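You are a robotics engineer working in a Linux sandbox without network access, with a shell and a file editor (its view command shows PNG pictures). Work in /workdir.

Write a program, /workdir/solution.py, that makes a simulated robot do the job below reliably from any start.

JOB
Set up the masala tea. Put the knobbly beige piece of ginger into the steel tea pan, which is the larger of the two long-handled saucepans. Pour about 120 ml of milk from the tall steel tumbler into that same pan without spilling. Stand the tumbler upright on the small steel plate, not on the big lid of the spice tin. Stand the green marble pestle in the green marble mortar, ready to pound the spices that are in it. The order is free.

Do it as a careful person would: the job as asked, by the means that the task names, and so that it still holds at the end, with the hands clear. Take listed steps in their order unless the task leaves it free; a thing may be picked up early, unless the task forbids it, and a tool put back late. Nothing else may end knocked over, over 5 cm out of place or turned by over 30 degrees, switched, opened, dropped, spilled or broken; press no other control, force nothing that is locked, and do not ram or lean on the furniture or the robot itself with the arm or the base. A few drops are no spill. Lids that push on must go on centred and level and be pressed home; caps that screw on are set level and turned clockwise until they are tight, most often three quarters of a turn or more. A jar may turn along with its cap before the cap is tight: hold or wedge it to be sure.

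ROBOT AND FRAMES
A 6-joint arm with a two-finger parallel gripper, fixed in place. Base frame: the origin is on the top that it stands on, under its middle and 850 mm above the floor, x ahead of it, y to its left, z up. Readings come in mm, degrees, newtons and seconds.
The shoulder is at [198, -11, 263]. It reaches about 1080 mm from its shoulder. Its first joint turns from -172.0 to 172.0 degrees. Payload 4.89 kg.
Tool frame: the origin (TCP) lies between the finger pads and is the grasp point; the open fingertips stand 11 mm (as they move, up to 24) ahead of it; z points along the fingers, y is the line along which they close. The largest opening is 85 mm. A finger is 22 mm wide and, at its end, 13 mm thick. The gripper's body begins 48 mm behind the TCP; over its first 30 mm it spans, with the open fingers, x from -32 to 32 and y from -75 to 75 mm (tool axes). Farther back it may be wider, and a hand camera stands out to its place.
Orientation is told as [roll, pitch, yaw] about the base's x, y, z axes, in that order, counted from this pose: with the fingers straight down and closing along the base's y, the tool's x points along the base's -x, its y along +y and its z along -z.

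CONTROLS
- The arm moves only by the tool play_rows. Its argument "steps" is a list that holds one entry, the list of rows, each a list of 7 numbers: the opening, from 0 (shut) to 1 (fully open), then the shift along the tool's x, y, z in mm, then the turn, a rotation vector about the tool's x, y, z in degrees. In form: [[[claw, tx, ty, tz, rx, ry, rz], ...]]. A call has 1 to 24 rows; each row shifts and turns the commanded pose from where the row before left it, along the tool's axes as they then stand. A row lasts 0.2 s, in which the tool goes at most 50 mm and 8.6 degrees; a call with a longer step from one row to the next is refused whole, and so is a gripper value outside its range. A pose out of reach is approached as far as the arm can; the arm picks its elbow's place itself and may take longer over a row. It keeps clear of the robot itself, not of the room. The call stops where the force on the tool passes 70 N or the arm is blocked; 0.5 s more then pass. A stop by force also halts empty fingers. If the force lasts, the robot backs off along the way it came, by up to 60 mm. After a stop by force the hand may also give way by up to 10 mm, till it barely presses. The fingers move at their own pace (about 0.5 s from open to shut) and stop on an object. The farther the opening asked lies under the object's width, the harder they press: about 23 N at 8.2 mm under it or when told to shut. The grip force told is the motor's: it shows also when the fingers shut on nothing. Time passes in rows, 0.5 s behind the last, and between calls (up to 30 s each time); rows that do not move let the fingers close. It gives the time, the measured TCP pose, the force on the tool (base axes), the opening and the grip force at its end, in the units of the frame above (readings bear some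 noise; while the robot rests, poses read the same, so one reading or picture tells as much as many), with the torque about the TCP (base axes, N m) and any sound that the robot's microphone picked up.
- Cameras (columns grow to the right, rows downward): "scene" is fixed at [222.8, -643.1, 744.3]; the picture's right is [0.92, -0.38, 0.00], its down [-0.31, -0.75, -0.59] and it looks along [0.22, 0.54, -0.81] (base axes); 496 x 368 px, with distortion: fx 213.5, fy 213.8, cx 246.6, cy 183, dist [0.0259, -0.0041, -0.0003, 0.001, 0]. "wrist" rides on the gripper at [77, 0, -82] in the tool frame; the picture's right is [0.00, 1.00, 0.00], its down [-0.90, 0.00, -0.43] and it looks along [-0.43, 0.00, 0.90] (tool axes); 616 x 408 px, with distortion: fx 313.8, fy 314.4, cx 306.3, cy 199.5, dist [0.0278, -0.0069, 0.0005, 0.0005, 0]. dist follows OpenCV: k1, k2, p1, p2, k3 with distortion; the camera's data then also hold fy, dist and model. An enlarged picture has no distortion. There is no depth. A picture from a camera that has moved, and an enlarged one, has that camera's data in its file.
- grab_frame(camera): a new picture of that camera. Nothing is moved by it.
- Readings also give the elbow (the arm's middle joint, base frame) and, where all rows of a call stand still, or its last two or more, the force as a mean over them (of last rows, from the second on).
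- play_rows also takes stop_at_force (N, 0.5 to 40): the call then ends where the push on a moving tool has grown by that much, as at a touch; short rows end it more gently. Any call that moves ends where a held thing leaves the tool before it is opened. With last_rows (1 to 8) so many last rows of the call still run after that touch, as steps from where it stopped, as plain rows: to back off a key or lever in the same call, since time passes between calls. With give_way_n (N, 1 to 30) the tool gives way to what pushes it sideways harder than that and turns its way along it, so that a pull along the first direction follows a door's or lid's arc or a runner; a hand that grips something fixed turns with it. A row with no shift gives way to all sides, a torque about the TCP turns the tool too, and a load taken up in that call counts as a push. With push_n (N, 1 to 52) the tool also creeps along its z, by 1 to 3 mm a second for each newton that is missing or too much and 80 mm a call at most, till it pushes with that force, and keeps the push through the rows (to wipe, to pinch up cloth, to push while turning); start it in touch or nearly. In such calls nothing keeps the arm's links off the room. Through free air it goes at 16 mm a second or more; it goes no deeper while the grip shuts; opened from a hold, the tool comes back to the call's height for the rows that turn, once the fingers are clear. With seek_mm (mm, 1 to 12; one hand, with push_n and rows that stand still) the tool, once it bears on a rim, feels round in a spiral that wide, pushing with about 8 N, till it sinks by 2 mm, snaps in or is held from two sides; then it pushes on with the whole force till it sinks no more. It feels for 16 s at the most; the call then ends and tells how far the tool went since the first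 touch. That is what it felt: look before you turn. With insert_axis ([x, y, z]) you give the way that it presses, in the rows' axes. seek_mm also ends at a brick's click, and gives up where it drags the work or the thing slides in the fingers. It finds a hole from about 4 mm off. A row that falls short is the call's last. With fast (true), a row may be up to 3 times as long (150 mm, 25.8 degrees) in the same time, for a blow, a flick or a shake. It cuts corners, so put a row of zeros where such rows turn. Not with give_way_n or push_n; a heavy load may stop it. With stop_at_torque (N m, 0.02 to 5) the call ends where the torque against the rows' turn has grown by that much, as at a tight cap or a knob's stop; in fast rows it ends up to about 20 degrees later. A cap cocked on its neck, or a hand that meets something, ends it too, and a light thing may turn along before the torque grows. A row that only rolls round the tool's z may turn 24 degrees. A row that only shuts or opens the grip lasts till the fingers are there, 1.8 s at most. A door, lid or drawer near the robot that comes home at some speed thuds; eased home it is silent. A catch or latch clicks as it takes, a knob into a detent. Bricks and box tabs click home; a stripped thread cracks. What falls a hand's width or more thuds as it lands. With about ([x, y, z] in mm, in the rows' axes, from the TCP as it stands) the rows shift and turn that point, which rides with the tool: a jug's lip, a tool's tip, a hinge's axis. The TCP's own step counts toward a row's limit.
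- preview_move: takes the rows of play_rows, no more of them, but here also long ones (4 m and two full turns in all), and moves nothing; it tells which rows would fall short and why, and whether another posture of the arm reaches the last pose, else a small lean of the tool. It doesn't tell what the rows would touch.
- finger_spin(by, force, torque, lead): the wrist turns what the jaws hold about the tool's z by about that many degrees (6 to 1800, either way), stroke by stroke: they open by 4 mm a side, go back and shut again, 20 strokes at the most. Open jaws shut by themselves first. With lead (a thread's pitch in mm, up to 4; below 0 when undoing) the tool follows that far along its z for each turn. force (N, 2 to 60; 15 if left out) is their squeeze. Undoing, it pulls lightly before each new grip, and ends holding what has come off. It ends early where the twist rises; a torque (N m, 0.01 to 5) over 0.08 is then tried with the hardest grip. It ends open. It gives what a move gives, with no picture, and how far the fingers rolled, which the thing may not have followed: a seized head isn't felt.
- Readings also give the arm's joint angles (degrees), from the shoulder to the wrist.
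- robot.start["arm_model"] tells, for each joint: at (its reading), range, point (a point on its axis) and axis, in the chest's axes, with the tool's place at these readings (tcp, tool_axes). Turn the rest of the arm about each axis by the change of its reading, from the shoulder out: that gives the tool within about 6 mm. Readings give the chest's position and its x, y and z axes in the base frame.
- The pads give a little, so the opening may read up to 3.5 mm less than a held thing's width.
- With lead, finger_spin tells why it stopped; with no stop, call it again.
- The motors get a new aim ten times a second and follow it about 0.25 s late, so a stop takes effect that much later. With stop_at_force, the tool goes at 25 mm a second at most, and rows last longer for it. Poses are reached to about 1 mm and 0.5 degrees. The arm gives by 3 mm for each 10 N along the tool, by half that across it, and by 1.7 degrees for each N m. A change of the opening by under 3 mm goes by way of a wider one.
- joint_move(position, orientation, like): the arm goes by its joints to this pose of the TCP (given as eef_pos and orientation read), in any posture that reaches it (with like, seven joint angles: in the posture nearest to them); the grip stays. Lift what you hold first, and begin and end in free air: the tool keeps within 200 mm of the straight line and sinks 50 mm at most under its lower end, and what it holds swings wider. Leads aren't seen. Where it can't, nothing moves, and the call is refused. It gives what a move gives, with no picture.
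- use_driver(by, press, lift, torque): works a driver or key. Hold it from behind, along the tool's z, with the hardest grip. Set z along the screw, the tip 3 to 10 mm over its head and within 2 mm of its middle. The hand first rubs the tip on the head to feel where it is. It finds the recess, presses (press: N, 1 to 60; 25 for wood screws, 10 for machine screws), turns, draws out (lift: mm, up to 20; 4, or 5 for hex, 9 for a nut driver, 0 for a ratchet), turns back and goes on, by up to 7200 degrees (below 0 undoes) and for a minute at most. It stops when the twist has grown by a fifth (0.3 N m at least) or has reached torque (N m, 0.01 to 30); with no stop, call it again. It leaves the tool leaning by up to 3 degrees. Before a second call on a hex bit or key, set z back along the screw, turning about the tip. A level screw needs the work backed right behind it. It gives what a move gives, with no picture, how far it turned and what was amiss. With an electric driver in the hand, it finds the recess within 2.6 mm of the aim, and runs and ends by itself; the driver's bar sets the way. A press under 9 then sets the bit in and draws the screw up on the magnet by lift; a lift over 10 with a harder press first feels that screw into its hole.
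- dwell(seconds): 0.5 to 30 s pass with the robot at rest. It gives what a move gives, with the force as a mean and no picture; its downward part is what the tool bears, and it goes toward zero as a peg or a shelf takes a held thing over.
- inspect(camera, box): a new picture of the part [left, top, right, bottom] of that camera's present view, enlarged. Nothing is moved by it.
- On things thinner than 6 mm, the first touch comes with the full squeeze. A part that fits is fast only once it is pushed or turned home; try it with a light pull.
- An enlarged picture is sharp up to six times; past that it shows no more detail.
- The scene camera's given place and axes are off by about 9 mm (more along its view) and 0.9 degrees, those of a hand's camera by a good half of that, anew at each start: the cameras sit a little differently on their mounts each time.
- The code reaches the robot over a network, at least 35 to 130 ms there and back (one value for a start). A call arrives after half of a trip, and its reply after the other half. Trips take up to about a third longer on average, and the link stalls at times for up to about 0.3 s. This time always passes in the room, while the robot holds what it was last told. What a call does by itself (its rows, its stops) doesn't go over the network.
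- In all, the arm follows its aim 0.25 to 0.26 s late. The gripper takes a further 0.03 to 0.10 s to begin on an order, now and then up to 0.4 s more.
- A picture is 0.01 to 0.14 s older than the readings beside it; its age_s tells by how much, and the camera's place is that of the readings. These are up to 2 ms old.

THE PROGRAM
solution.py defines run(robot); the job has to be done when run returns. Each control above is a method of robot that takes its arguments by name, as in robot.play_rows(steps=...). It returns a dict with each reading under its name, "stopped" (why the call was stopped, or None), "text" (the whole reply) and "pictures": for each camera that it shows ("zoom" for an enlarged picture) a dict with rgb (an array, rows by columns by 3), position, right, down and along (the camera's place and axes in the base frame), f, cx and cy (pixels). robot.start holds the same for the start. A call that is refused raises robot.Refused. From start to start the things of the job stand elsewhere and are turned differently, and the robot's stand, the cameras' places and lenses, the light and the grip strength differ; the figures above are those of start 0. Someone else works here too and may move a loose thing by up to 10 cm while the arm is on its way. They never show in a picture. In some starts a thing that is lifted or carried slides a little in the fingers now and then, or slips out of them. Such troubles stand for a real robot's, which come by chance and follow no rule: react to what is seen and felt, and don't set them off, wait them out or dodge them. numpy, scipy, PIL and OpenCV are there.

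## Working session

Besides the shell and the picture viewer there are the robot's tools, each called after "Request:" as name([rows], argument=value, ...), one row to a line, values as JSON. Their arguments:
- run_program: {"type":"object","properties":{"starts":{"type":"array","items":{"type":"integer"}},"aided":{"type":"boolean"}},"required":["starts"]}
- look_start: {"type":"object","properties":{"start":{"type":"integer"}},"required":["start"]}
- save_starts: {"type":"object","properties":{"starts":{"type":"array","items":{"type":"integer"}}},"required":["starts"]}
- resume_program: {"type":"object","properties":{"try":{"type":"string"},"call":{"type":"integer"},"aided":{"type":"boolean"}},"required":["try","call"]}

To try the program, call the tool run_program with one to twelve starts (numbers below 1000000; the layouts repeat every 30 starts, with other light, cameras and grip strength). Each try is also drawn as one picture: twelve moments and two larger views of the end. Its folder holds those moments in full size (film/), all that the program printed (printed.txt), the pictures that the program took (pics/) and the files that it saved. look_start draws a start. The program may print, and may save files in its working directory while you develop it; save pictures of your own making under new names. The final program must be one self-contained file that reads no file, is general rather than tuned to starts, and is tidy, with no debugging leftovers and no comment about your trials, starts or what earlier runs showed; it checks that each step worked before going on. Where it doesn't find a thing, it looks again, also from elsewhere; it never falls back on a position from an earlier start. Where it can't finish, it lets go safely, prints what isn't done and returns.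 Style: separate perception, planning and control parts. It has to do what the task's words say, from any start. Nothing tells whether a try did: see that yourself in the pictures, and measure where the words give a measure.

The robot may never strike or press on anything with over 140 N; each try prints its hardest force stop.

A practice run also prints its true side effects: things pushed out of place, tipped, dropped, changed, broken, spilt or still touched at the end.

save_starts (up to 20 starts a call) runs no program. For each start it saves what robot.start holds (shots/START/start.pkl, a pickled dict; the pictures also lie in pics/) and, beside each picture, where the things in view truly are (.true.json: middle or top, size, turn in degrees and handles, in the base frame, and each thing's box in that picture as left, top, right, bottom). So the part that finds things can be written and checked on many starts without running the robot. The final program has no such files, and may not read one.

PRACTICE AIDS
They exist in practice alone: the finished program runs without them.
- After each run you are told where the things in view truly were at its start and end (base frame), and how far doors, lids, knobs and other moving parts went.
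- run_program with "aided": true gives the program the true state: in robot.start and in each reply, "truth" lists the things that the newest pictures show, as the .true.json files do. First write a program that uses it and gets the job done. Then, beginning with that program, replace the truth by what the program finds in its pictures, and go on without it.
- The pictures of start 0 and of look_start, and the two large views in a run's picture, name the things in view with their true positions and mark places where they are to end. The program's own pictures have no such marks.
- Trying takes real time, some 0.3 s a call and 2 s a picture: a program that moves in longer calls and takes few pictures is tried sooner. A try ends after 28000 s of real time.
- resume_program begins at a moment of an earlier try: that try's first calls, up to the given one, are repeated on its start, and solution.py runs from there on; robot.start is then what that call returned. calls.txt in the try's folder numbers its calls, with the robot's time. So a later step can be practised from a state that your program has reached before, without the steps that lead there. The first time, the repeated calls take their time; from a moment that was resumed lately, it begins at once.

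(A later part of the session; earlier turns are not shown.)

View /workdir/pics/m.png

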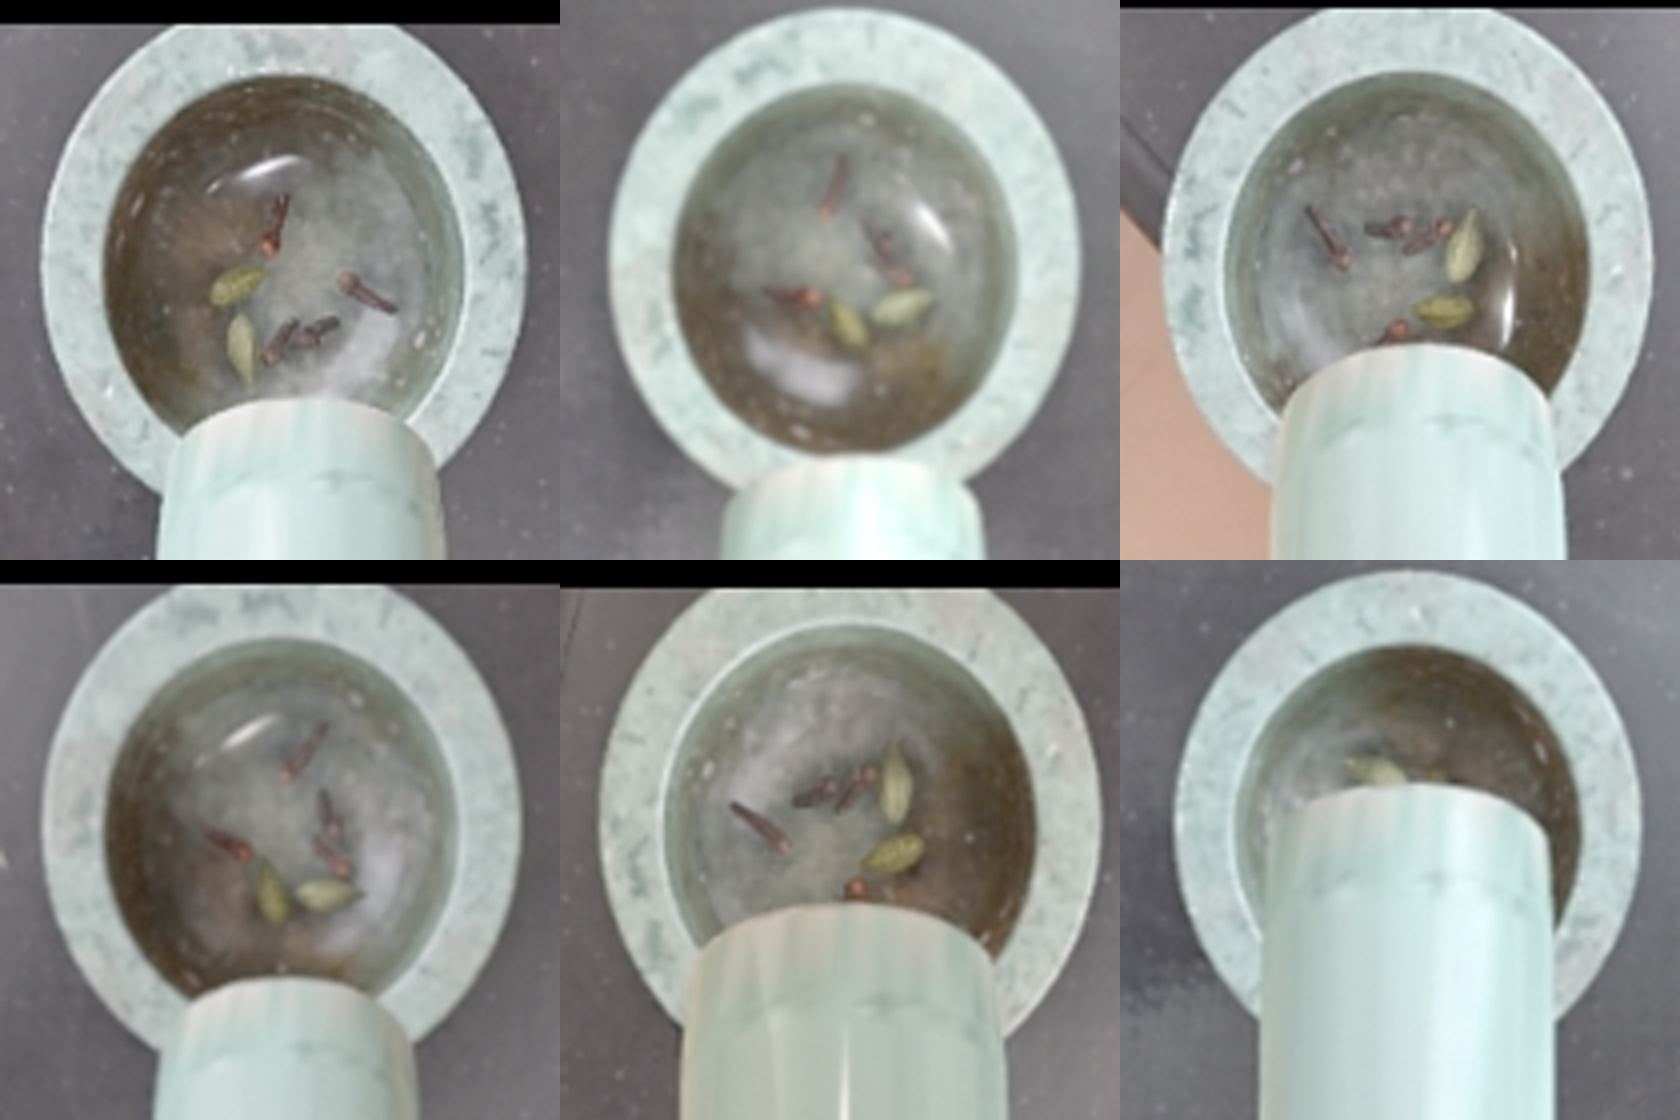

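```bash
cd /workdir; wc -l src/*; cat src/p0_head*; cat dev/build.sh; cat dev/debug.py
```

```text
  140 src/p0_head.py
  599 src/p1_see.py
  473 src/p2_plan.py
  119 src/p3_control.py
  490 src/p4_job.py
 1821 total
"""Set up the masala tea: ginger and milk into the pan, tumbler on the plate, pestle in the mortar.

Units are mm, degrees and newtons, in the robot's base frame (the worktop is z = 0).
A hand pose is [x, y, z, yaw, pitch], always with the fingers closing along a level line:
yaw is the compass direction of the hand camera's side, and pitch swings the fingers from
straight down toward that side (so the camera is on top when the pitch is positive).

Parts: geometry, perception, planning, control, and the job's steps.
"""
from collections import namedtuple
from contextlib import suppress
from itertools import product

import cv2
import numpy as np
from scipy import ndimage, optimize, signal
from scipy.spatial.transform import Rotation

# ======================================================================================
# Geometry: the shapes of the things, and frames
# ======================================================================================

Rim = namedtuple("Rim", "radius height")
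RIMS = {                                    # in the order in which they are searched for
    "mortar": Rim(38.2, 54.0),              # its inner edge
    "pan": Rim(75.5, 209.0),                # the large saucepan, standing on its burner
    "tin": Rim(105.0, 57.5),
    "tumbler": Rim(39.7, 104.5),
    "plate": Rim(58.6, 12.5),
    "cup": Rim(31.5, 30.5),
}
WORKTOP_DEPTH = 745.0
PAN_FLOOR = 127.0
PLATE_FLOOR = 4.0
MORTAR_RADIUS, MORTAR_TOP_RADIUS, MORTAR_FLOOR = 52.0, 45.0, 17.0
STOVE_HALF, STOVE_TOP = (299.0, 165.0), 85.0
STOVE_MIDDLE = (144.0, -11.0)               # from the pan's burner: along the worktop, and inward
STOVE_KNOBS = ((-17.0, -175.0), (253.0, -183.0))
TUMBLER_FOOT, TUMBLER_WEIGHT = 30.0, 0.84
TUMBLER_INSIDE = (29.2, 37.8, 103.0)        # radius at the bottom, radius at the lip, depth
GINGER_HEIGHT = 14.0
PESTLE_HALF, PESTLE_RADIUS = 50.5, 15.4
PESTLE_PROFILE = np.array([                 # (distance from the middle toward the knob, radius)
    (-50.5, 11.0), (-48.5, 14.7), (-40.0, 15.2), (-18.0, 15.4), (10.0, 14.8), (34.0, 12.8),
    (38.0, 13.2), (41.0, 15.0), (45.0, 15.0), (48.5, 11.5), (50.5, 5.0)])
PESTLE_LEANING = (51.0, 15.8, 56.0)         # against the mortar's rim: its tilt, its middle's offset and height

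MILK_ML = 120.0
MILK_N_PER_ML = 1.03e-3 * 9.81

UP = np.array([0.0, 0.0, 1.0])
FINGERS_DOWN = np.diag([-1.0, 1.0, -1.0])
CAMERA_IN_HAND = np.array([77.0, 0.0, -82.0])
CAMERA_TILT = 25.5
MAX_OPENING = 85.0


def sind(deg):
    return np.sin(np.radians(deg))


def cosd(deg):
    return np.cos(np.radians(deg))


def wrap(deg):
    return (deg + 180.0) % 360.0 - 180.0


def unit(v):
    return v / np.linalg.norm(v, axis=-1, keepdims=True)


def heading(deg):
    """The level unit vector(s) with this compass direction."""
    return np.stack([cosd(deg), sind(deg), np.zeros_like(deg, dtype=float)], -1)


def bearing(v):
    """The compass direction of a vector."""
    return np.degrees(np.arctan2(v[..., 1], v[..., 0]))


def at_height(point, z):
    return np.array([point[0], point[1], z], float)


def apart(a, b):
    """The level distance between two points."""
    return float(np.hypot(a[0] - b[0], a[1] - b[1]))


def angle_between(a, b):
    return float(np.degrees(np.arccos(np.clip(a @ b, -1, 1))))


def turn(rotvec):
    return Rotation.from_rotvec(rotvec, degrees=True).as_matrix()


def make_pose(point, yaw, pitch):
    return np.array([*point, yaw, pitch], float)


def pose_axes(pose):
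    """The tool's x, y and z axes, as columns, of one pose or of many."""
    side, pitch = heading(pose[..., 3]), pose[..., 4, None]
    x = side * cosd(pitch) + UP * sind(pitch)
    z = side * sind(pitch) - UP * cosd(pitch)
    return np.stack([x, np.cross(z, x), z], -1)


def shifted(pose, shift):
    return pose + [*shift, 0.0, 0.0]


def backed_off(pose, distance):
    """The pose drawn back along its fingers."""
    return shifted(pose, -distance * pose_axes(pose)[:, 2])


def pose_with(point_in_hand, target, yaw, pitch):
    """The pose that brings a point which rides with the hand to the target."""
    pose = make_pose(target, yaw, pitch)
    return shifted(pose, -pose_axes(pose) @ point_in_hand)


def circle(centre, axis, radius, count):
    """Points round a circle, and their outward directions."""
    a = unit(np.cross(axis, [1.0, 0.0, 0.0] if abs(axis[0]) < 0.8 else UP))
    angles = np.linspace(0, 360, count, endpoint=False)[:, None]
    outward = a * cosd(angles) + np.cross(axis, a) * sind(angles)
    return centre + radius * outward, outward


def fingertip(opening):
    """How far the fingertips stand ahead of the tool's origin at this opening."""
    return np.sqrt(57.15 ** 2 - (opening / 2 - 5.2) ** 2) - 32.3


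cd /workdir; cat src/p0_head.py src/p1_see.py src/p2_plan.py src/p3_control.py src/p4_job.py > solution.py
[ "$1" = final ] || cat dev/debug.py >> solution.py
python3 -c "exec(open('/workdir/solution.py').read())"


# ---- development only
import pickle as _pk, time as _time
np.set_printoptions(precision=1, suppress=True, linewidth=200)
_LOG=[];_S={'calls':0}
def _p(*a):
    with open('dbg.txt','a') as f: print(*a,file=f)
def _fmt(r):
    if isinstance(r,Hold): return f'hold foot{r.foot} up{upright_pitch(r):.1f}'
    if isinstance(r,Piece): return f'{r.centre} az{bearing(r.axis):.0f} el{np.degrees(np.arcsin(np.clip(r.axis[2],-1,1))):.0f}'
    if isinstance(r,tuple): return ' '.join(_fmt(x) for x in r)
    if isinstance(r,float): return f'{r:.2f}'
    return str(r)
def _wrap(cls,name,show):
    f=getattr(cls,name) if isinstance(cls,type) else cls[name]
    def g(*a,**k):
        try: r=f(*a,**k)
        except Trouble as e:
            if not getattr(e,'told',0): e.told=1;_p(f'[{_S["calls"]}] TROUBLE in',name,e,_S['cook'].arm.pose,_S['cook'].arm.width,str(_S.get('stop'))[:150])
            raise
        t=show(a,r) if show else None
        if t: _p(f'[{_S["calls"]}]',name,t)
        return r
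    setattr(cls,name,g) if isinstance(cls,type) else cls.__setitem__(name,g)
_wrap(Cook,'survey',lambda a,r:f"dir{bearing(a[0].kitchen.counter.along):.1f} {a[0].kitchen.counter[2]:.0f} h{bearing(a[0].kitchen.handle) if a[0].kitchen.handle is not None else 0:.0f} "+'; '.join(f'{k} {v.centre[:2]}'+(f' {bearing(v.axis):.0f}' if k=='pestle' else '') for k,v in a[0].kitchen.things.items()))
_wrap(Kitchen,'confirm',lambda a,r:f'{a[2]} {r} {_fmt(a[0].things[a[2]])} pic{len(_LOG)-1}')
for _n in('find_held_tumbler','find_pestle_in_mortar'): _wrap(globals(),_n,lambda a,r:_fmt(r)+f' pic{len(_LOG)-1} w{_S["cook"].arm.width}')
_wrap(Cook,'take',lambda a,r:f'{a[1]} {a[0].taken_from[1][-1]} w{a[0].arm.width} {_fmt(a[0].hold)}')
_wrap(Cook,'pour_once',lambda a,r:f'extra {a[1]:.1f} poured {a[0].milk.poured:.0f} left {a[0].milk.left:.0f}')
_wrap(Cook,'touch_down',lambda a,r:f'{_fmt(r)} {a[0].foot()[:2]}')
for _n in('ginger_in_pan','tumbler_on_plate','pestle_stands','bed_pestle','stand_tumbler','rub'): _wrap(Cook,_n,lambda a,r:_fmt(r))
for _n in('snap','go','move','locate','arrive','check_grip','reach_in','shove_free','add_ginger','pour_milk','park_tumbler','stand_pestle'): _wrap(Cook,_n,None)
_wrap(Arm,'reaches',lambda a,r:None if r else f'NO {a[1][-1]}')
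_wrap(Arm,'weigh',lambda a,r:f'{r/MILK_N_PER_ML:.1f} {a[0].pose[3:]}')
_wrap(globals(),'plan_shove',lambda a,r:f'{a[2]} {len(r)} '+(f'{r[0][4]} {r[0][-2]}' if r else ''))
_ta=Arm.take_aim
def _ta2(self,axes):
    if not self.reading.get('stopped') and not _S.get('last_stop') and (self.miss(self.aim)>[2.5,1]).any(): _p(f'[{_S["calls"]}] miss',self.miss(self.aim),self.pose)
    _ta(self,axes)
Arm.take_aim=_ta2
_snap=Cook.view
def _snap2(self):
    v=_snap(self);k=self.kitchen;_LOG.append(dict(pic=v.picture,frame=self.arm.frame,mount=k.mount.copy(),neutral=k.neutral,things={n:tuple(t) for n,t in k.things.items()},hold=self.hold and tuple(self.hold),call=_S['calls'],counter=k.counter and tuple(k.counter),burner=k.burner,handle=k.handle,width=self.arm.width));return v
Cook.view=_snap2
_init=Cook.__init__
def _init2(self,robot): _init(self,robot);_S['cook']=self
Cook.__init__=_init2
class _Counted:
    def __init__(s,r): s.r=r;s.start=r.start;s.Refused=r.Refused
    def __getattr__(s,n):
        def f(**k):
            _S['calls']+=1
            try: o=getattr(s.r,n)(**k)
            except s.Refused as e: _p('REFUSED',n,e);raise
            if n=='dwell' and k['seconds']>20: _p('   dwell',np.array(o['mean force'])/MILK_N_PER_ML)
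            if n=='play_rows': _S['last_stop']=o.get('stopped')
            if o.get('stopped'):
                _S['stop']=o['stopped']
                if 'stop_at_force' not in k: _p(f'[{_S["calls"]}] STOP',o['text'][:300])
            if n!='preview_move' and any(w in o['text'] for w in('thud','click','crack')): _p(f'[{_S["calls"]}] SOUND',o['text'][-160:])
            return o
        return f
_run=run
def run(robot):
    t=_time.process_time()
    try: _run(_Counted(robot))
    finally:
        _pk.dump(_LOG,open('log.pkl','wb'));print('calls',_S['calls'],'pics',len(_LOG),'cpu',round(_time.process_time()-t),'t',_S['cook'].arm.reading.get('t'))
```

```bash
cd /workdir; cat src/p4_job*
```

```text
# ======================================================================================
# The job
# ======================================================================================

Grip = namedtuple("Grip", "grasps opening least most release")  # widths: to enter, when held, to let go
GRIPS = {
    "ginger": Grip(ginger_grasps, 46.0, 10.0, 31.0, 36.0),
    "tumbler": Grip(tumbler_grasps, MAX_OPENING, 60.0, 80.0, MAX_OPENING),
    "pestle": Grip(pestle_grasps, 39.0, 22.0, 35.0, 44.0),
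}
MILK_ENOUGH = MILK_ML - 7.0
MOST_SLIDE, MOST_SWING = 14.0, 5.0      # of the tumbler in the fingers, before it is taken anew
RUBBING_FORCE, RUBBING_LIMIT = 1.5, 5.0  # light enough not to bruise the spices
RUBBING_LINES = ((0, 0.0), (6, 0.2), (-6, 0.4), (3, 0.6), (-3, 1.0), (0, 20.0))     # offset, and the height allowed
ON_THE_FLOOR = MORTAR_FLOOR + 0.6
SURVEY_SHIFTS = (0.0, 20.0, -20.0, 40.0, 10.0, -10.0, 30.0)     # one for each attempt at a step


class Trouble(Exception):
    """A step cannot go on as planned."""


class NoWay(Trouble):
    """The arm has no clear way to where it is to go."""


class Cook:
    """Does the steps of the job, and checks each of them."""

    def __init__(self, robot):
        self.robot, self.arm, self.kitchen = robot, Arm(robot), Kitchen()
        self.milk = MilkGauge()
        self.hold = self.taken_from = None
        self.bumps = []

    # ---------------------------------------------------------------- moving

    def room(self, *without):
        return Room(self.kitchen, without)

    def go(self, paths):
        """Travels to the beginning of the first of these paths that can be reached, and gives it."""
        shape = hand_shape(max(self.arm.width, self.arm.opening), self.hold)
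        for path, route in ways_to(self.room(), self.arm.pose, paths, shape):
            if self.arm.reaches(np.vstack([route, path])):
                arrived = self.arm.follow(route, step=40.0 if self.hold is None else 26.0)
                self.check_grip()
                if not arrived:
                    raise Trouble("the arm was stopped on its way")
                return path
        raise NoWay("there is no clear way")

    def move(self, pose, step=16.0, **options):
        arrived = self.arm.line(pose, step, **options)
        self.check_grip()
        if not arrived:
            raise Trouble("the hand was stopped")

    def touch_down(self, lowest, step=0.7):
        """Lowers the held thing till it touches, and gives the height of its foot; None if it never does."""
        pose = self.arm.pose
        drops = np.arange(0.0, self.foot()[2] - lowest, step) + step
        touched = not self.arm.play([shifted(pose, -drop * UP) for drop in drops], stop_at_force=2.0)
        self.check_grip()
        return self.foot()[2] if touched else None

    def foot(self):
        place, axes = self.arm.frame
        return place + axes @ self.hold.foot

    # ---------------------------------------------------------------- looking

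    def view(self):
        self.arm.rest()
        self.check_grip()
        return self.kitchen.view(self.arm.picture(), self.arm.frame[1])

    def snap(self):
        """A picture at rest. A held tumbler has to show in it, not far from where it was gripped."""
        view = self.view()
        if self.hold is not None and self.hold.name == "tumbler":
            if not self.track_tumbler(view) or abs(tumbler_slide(self.hold)) > MOST_SLIDE:
                raise Trouble("the tumbler has slid in the fingers")
        return view

    def look(self, target, distance, yaw=None, slant=0.0, subject=None, earlier=()):
        """A picture of the target, from the wished side or else from the nearest one that will do."""
        options = view_options(self.room(subject), target, distance, self.arm.pose[3] if yaw is None else yaw,
                               slant, self.hold, yaw is not None, [view.eye for view in earlier])
        self.go(rank(self.room(), options, hand_shape(self.arm.width, self.hold)))
        return self.snap()

    def find_worktop(self):
        """Looks down toward the marble things, or all round, till the worktop's edges are seen."""
        marble = find_marble(View(self.arm.picture("scene")))
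        directions = [] if marble is None else [bearing(marble - SHOULDER)]
        views = []
        for direction in directions + [-40.0, -10.0, -70.0, 20.0]:
            target = at_height(SHOULDER, 0) + 480 * heading(direction)
            views += [self.look(target, 600, direction + side) for side in (180, 90)]
            self.kitchen.read_counter(views)
            if self.kitchen.counter is not None:
                return views
        raise Trouble("the worktop is not seen")

    def survey(self, aside):
        """Looks over the worktop from several sides, and finds all things anew."""
        kitchen = self.kitchen
        self.open_hand()
        views = self.find_worktop() if kitchen.counter is None else []
        counter = kitchen.counter
        along, inward = bearing(counter.along), bearing(counter.inward)
        for u, v, distance, yaw, slant in ((510, 350, 560, along + 180, 0), (560, 90, 560, inward, 0),
                                           (900, 300, 560, along + 180, -18), (890, 270, 580, along + 35, 22)):
            with suppress(NoWay):
                views.append(self.look(counter.point(u + aside, counter.front + v), distance, yaw + aside, slant))
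        if len(views) < 3:
            raise Trouble("the worktop cannot be looked over")
        kitchen.read_survey(views)

    def locate(self, name):
        """Sees the thing from near by, following it up if it is not where it was."""
        kitchen, views = self.kitchen, []
        if name not in kitchen.things:
            raise Trouble(f"the {name} is not seen")
        near = 240.0 if self.hold is None else 290.0
        for distance in (near, near + 130, near, near + 130, near):
            views.append(self.look(kitchen.place(name), distance, subject=name, earlier=views))
            if kitchen.confirm(views[-1], name):
                return views[-1]
            kitchen.search(views[-2:], name)
        raise Trouble(f"the {name} is not seen")

    def arrive(self, name, plan, loads=None):
        """Goes to the beginning of a planned path, and gives the path once the thing is seen at its end.

        Paths on which the hand has touched something come last. If loads is a list, a weighing is added to it.
        """
        def bumped(path):
            return sum(np.abs(path - bump).max(1).min() < 4 for bump in self.bumps)

        for _ in range(4):
            planned = self.kitchen.place(name)
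            path = self.go(sorted(plan(), key=bumped))
            if loads is not None:
                loads.append(self.arm.weigh())
            view = self.snap()
            if self.kitchen.confirm(view, name):
                return shifted(path, self.kitchen.place(name) - planned)
            self.kitchen.search([view], name)
            self.locate(name)
        raise Trouble(f"the {name} is not where it was")

    # ---------------------------------------------------------------- holding

    def check_grip(self):
        if self.hold is not None and not GRIPS[self.hold.name].least < self.arm.width < GRIPS[self.hold.name].most:
            name, self.hold = self.hold.name, None
            raise Trouble(f"the {name} is not in the hand")

    def track_tumbler(self, view):
        """Takes from the picture how the tumbler sits in the fingers now; False if it does not show that."""
        hold, support = find_held_tumbler(view, self.arm.frame)
        if support > 0.6:
            self.hold = hold
        return support > 0.6

    def open_hand(self, opening=MAX_OPENING):
        if abs(self.arm.opening - opening) > 0.5:
            self.arm.grip(opening)

    def reach_in(self, first, last):
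        """Goes the last stretch toward a thing, and back again if the hand touches anything."""
        self.move(first)
        if not self.arm.line(last, 5.0, stop_at_force=5.0):
            self.bumps.append(last)
            self.arm.line(first)
            raise Trouble("the hand touched something on its way in")
        self.arm.settle(last)

    def shove_free(self, name):
        """If no firm grasp has room, first brings the thing along the worktop to where one has."""
        kitchen, grip = self.kitchen, GRIPS[name]
        shape = hand_shape(grip.opening)

        def plan():
            return plan_shove(self.room(name), kitchen.counter, name, kitchen.things[name], shape)

        if (kitchen.place(name)[2] > 20 or rank(self.room(name), grip.grasps(kitchen.things[name], True), shape,
                                                ROOM_TO_GRASP) or not plan()):
            return
        path = self.arrive(name, plan)
        first, down, end = path[[0, 4, -2]]
        if name == "ginger":
            self.open_hand(RAKE_OPENING)
        self.reach_in(first, down)
        if name == "pestle":
            self.arm.grip(grip.least, gently=True)
        self.arm.line(shifted(end, UP), 5.0, stop_at_force=12.0)
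        if name == "pestle":
            self.arm.grip(grip.opening, gently=True)
        way = at_height(self.arm.pose - down, 0)
        self.move(shifted(first, way), 8.0)
        self.open_hand(grip.opening)
        centre, axis = kitchen.things[name]
        kitchen.things[name] = Piece(centre + way - (name == "ginger") * RAKE_RUN_UP * unit(way), axis)
        self.locate(name)

    def take(self, name, loads=None):
        """Grasps the thing and lifts it clear."""
        kitchen, grip = self.kitchen, GRIPS[name]
        if self.hold is not None:
            raise Trouble("the hand is not free")
        self.locate(name)
        self.open_hand(grip.opening)
        if name != "tumbler":
            self.shove_free(name)
        shape = hand_shape(grip.opening)
        path = self.arrive(name, lambda: rank(self.room(name), grip.grasps(kitchen.things[name]), shape), loads)
        self.reach_in(path[0], path[-1])
        centre, axis = kitchen.things.pop(name)
        place, axes = self.arm.frame
        foot = centre - {"tumbler": RIMS["tumbler"].height, "pestle": PESTLE_HALF, "ginger": 0.0}[name] * axis
        self.arm.grip(grip.least, gently=True)
        self.arm.grip(0.0)
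        self.hold, self.taken_from = Hold(name, axes.T @ (foot - place), axes.T @ axis), (foot, path)
        self.check_grip()
        self.move(shifted(path[-1], 25 * UP) if name == "tumbler" else path[0], 8.0)

    def let_go(self, way_out):
        """Opens gradually and backs out."""
        name, self.hold = self.hold.name, None
        self.arm.grip(GRIPS[name].release, gently=True)
        self.move(way_out, 10.0)

    def stand_tumbler(self, foot):
        """Stands the held tumbler with its foot at that point, unless it touches at another height."""
        path = self.go(rank(self.room(), stand_options(self.hold, foot, 45), hand_shape(MAX_OPENING)))
        above, below = (5, 8) if self.track_tumbler(self.view()) else (20, 40)
        self.move(standing(self.hold, foot + (above + 11) * UP, path[0, 3]), 8.0, stop_at_force=3.0)
        height = self.touch_down(foot[2] - below, 1.1)
        if height is None or height > foot[2] + above:
            self.move(path[0])
            return False
        self.let_go(backed_off(self.arm.pose, 100))
        self.kitchen.things["tumbler"] = Piece(foot + RIMS["tumbler"].height * UP, UP)
        return True

    def put_back(self):
        """Puts the held thing down where it was taken from."""
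        foot, path = self.taken_from
        if self.hold.name == "tumbler":
            if not self.stand_tumbler(foot):
                raise Trouble("the tumbler's place is not free")
        else:
            self.go([path])
            self.arm.line(path[-1], 4.0, stop_at_force=3.0)
            self.let_go(path[0])

    def recover(self):
        """After a trouble: sets down what is still held, and lifts the hand out of the way."""
        try:
            self.arm.rest()
            self.check_grip()
            if self.hold is not None:
                self.put_back()
        except (Trouble, self.robot.Refused):
            if self.hold is not None:
                self.set_down_here()
        pose = self.arm.pose
        ways = [(0.0, [backed_off(pose, 70)]), (0.0, [shifted(pose, 70 * UP)])]
        for path in rank(self.room(), ways, hand_shape(self.arm.width))[:1]:
            self.arm.line(path[0], stop_at_force=10.0)

    def set_down_here(self):
        """The last resort: lowers the held thing onto what is under it, and opens."""
        if self.kitchen.counter.holds(self.foot(), 30):
            self.arm.line(shifted(self.arm.pose, -(self.foot()[2] + 3) * UP), 3.0, stop_at_force=3.0)
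            name, self.hold = self.hold.name, None
            self.arm.grip(GRIPS[name].release, gently=True)

    # ---------------------------------------------------------------- the ginger

    def ginger_in_pan(self):
        views = []
        self.locate("pan")
        for _ in range(2):
            views.append(self.look(at_height(self.kitchen.place("pan"), PAN_FLOOR), 300, subject="pan", earlier=views))
            if self.kitchen.ginger_is_in_pan(views[-1]):
                return True
        return False

    def add_ginger(self):
        kitchen = self.kitchen
        if "ginger" not in kitchen.things and self.ginger_in_pan():
            return
        self.locate("pan")
        self.take("ginger")
        path = self.arrive("pan", lambda: rank(self.room(), ginger_releases(kitchen.place("pan"), self.hold),
                                               hand_shape(GRIPS["ginger"].release, self.hold)))
        self.move(path[0])
        self.arm.line(path[-1], 5.0, stop_at_force=4.0)
        self.check_grip()
        self.let_go(path[0])
        self.open_hand()
        if not self.ginger_in_pan():
            raise Trouble("the ginger is not seen in the pan")

    # ---------------------------------------------------------------- the milk and the tumbler

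    def tilt(self, spot, yaw, first, last):
        poses = [pour_pose(self.hold, spot, yaw, tilt) for tilt in np.linspace(first, last, 12)]
        self.move(poses[0])
        if not self.arm.follow(poses, 16.0, 4.0):
            raise Trouble("the hand was stopped")

    def pour_once(self, extra_tilt):
        """Pours about what is still missing, in one brisk tilt, and weighs what is left."""
        kitchen, arm, milk = self.kitchen, self.arm, self.milk
        most_tilt = pouring_tilt(milk.left, MILK_ML - milk.poured) + extra_tilt + 3
        path = self.arrive("pan", lambda: rank(self.room(), pour_options(self.hold, kitchen.place("pan"), most_tilt),
                                               hand_shape(arm.width, self.hold)), milk.held)
        if milk.poured >= MILK_ENOUGH:
            return
        if abs(upright_pitch(self.hold) - self.taken_from[1][-1, 4]) > MOST_SWING:
            raise Trouble("the tumbler has swung in the fingers")
        brim, full_tilt = tilt_holding(milk.left), pouring_tilt(milk.left, MILK_ML - milk.poured) + extra_tilt
        spot, yaw = pour_spot(path, kitchen.place("pan")), path[0, 3]
        self.tilt(spot, yaw, CARRY_TILT, brim - 12)
        self.snap()
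        self.move(pour_pose(self.hold, spot, yaw, brim - 8))
        tilts = np.concatenate([np.linspace(brim - 8, full_tilt, 15)[1:], np.full(5, full_tilt),
                                full_tilt - 7.0 * np.arange(1, 6)])
        milk.begin_pour()
        if not arm.play([pour_pose(self.hold, spot, yaw, tilt) for tilt in tilts]):
            raise Trouble("the hand was stopped while pouring")
        self.tilt(spot, yaw, tilts[-1], CARRY_TILT)
        arm.rest(2.0)
        self.move(path[0])
        milk.held.append(arm.weigh())
        if abs(milk.poured - MILK_ENOUGH) < 4:
            milk.held.append(arm.weigh())

    def pour_milk(self):
        milk, extra_tilt = self.milk, 0.0
        self.take("tumbler", milk.empty)
        milk.held.append(self.arm.weigh())
        self.snap()
        for _ in range(5):
            before = milk.poured
            if before >= MILK_ENOUGH:
                return
            self.pour_once(extra_tilt)
            extra_tilt += 1.0 * (milk.poured - before < 4)
        if milk.poured < MILK_ENOUGH:
            raise Trouble("too little milk came out")

    def tumbler_on_plate(self):
        kitchen = self.kitchen
        self.locate("tumbler")
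        if "plate" not in kitchen.things or apart(kitchen.place("tumbler"), kitchen.place("plate")) > 40:
            return False
        view = self.look(kitchen.place("tumbler"), 380, subject="tumbler")
        return kitchen.confirm(view, "plate") and apart(kitchen.place("tumbler"), kitchen.place("plate")) < 14

    def park_tumbler(self):
        if self.hold is None:
            if self.tumbler_on_plate():
                return
            self.locate("plate")
            self.take("tumbler")
        for _ in range(3):
            self.locate("plate")
            if self.stand_tumbler(at_height(self.kitchen.place("plate"), PLATE_FLOOR)):
                break
        else:
            raise Trouble("the tumbler does not come down on the plate")
        if not self.tumbler_on_plate():
            raise Trouble("the tumbler is not seen on the plate")

    # ---------------------------------------------------------------- the pestle

    def pestle_stands(self):
        """Whether the pestle is upright in the mortar, as seen from two sides."""
        kitchen = self.kitchen
        views = [self.locate("mortar")]
        views.append(self.look(kitchen.place("mortar"), 260, self.arm.pose[3] + 80, 30.0, "mortar", views))
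        pestle, misfit = find_pestle_in_mortar(views, kitchen.place("mortar"))
        if misfit < 0.16:
            kitchen.things["pestle"] = pestle
        return misfit < 0.16 and angle_between(pestle.axis, UP) < 15

    def rub(self, target, yaw):
        """Slides the pestle's head lightly over what is under it to the target; gives its height there."""
        arm, foot = self.arm, self.foot()
        points = np.linspace(foot, at_height(target, foot[2]), int(apart(foot, target) / 1.2) + 2)[1:]
        arm.take_aim(arm.aim[1])
        arm.play([standing(self.hold, point, yaw) for point in points], push_n=RUBBING_FORCE,
                 stop_at_force=RUBBING_LIMIT, insert_axis=(arm.frame[1].T @ -UP).tolist())
        arm.rest()
        arm.take_aim(arm.aim[1])
        self.check_grip()
        return self.foot()[2]

    def clear_floor(self, middle, yaw):
        """Sets the pestle down on the spices and edges them aside; gives its height, None if it misses.

        The strokes follow the fingers' closing line, in which the pestle cannot swing.
        """
        side = 14 * heading(yaw + 90)
        self.arm.line(standing(self.hold, middle + side + 14 * UP, yaw), 3.0, stop_at_force=3.0)
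        if self.foot()[2] > MORTAR_FLOOR + 20 or self.touch_down(MORTAR_FLOOR - 5) is None:
            return None
        for end in (-side, side, -side):
            if self.rub(middle + end, yaw) < ON_THE_FLOOR:
                break
        return self.rub(middle, yaw)

    def bed_pestle(self):
        """Brings the held pestle down to the mortar's floor. False if it misses the mortar.

        A touch on the mortar's top first tells how far the pestle stands out of the hand.
        """
        mortar = self.kitchen.place("mortar")
        path = self.go(rank(self.room(), bed_options(self.hold, mortar), hand_shape(GRIPS["pestle"].release)))
        yaw = path[0, 3]
        top = self.touch_down(mortar[2] - 18)
        if top is not None:
            self.hold = self.hold._replace(foot=self.hold.foot - (top - mortar[2]) * self.hold.axis)
            self.move(shifted(self.arm.pose, 12 * UP))
            self.move(standing(self.hold, mortar + 12 * UP, yaw))
            for ahead, slack in RUBBING_LINES:
                height = self.clear_floor(at_height(mortar, MORTAR_FLOOR) + ahead * heading(yaw), yaw)
                if height is None:
                    break
                if height < ON_THE_FLOOR + slack:
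                    return True
                self.move(shifted(self.arm.pose, 8 * UP), 4.0)
        self.move(shifted(self.arm.pose, (mortar[2] + 30 - self.foot()[2]) * UP))
        return False

    def stand_pestle(self):
        kitchen = self.kitchen
        if "mortar" not in kitchen.things:
            raise Trouble("the mortar is not seen")
        if "pestle" not in kitchen.things or apart(kitchen.place("pestle"), kitchen.place("mortar")) < MORTAR_RADIUS:
            if self.pestle_stands():
                return
        self.take("pestle")
        for _ in range(3):
            self.locate("mortar")
            if self.bed_pestle():
                break
        else:
            raise Trouble("the pestle does not come down in the mortar")
        self.let_go(backed_off(self.arm.pose, 100))
        kitchen.things["pestle"] = Piece(at_height(kitchen.place("mortar"), MORTAR_FLOOR + PESTLE_HALF), UP)
        self.open_hand()
        if not self.pestle_stands():
            raise Trouble("the pestle is not seen upright in the mortar")

    # ---------------------------------------------------------------- all steps

    def attempt(self, step):
        """Does the step, beginning afresh after each trouble. Gives the last trouble if it fails."""
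        for aside in SURVEY_SHIFTS:
            try:
                if self.hold is None:
                    self.survey(aside)
                step()
                return None
            except (Trouble, self.robot.Refused) as error:
                trouble = str(error)
                self.recover()
        return trouble


def run(robot):
    cook = Cook(robot)
    steps = {
        "putting the ginger into the pan": cook.add_ginger,
        "pouring the milk": cook.pour_milk,
        "standing the tumbler on the plate": cook.park_tumbler,
        "standing the pestle in the mortar": cook.stand_pestle,
    }
    for name, step in steps.items():
        trouble = cook.attempt(step)
        if trouble:
            print(f"Not done: {name}, as {trouble}.")
```

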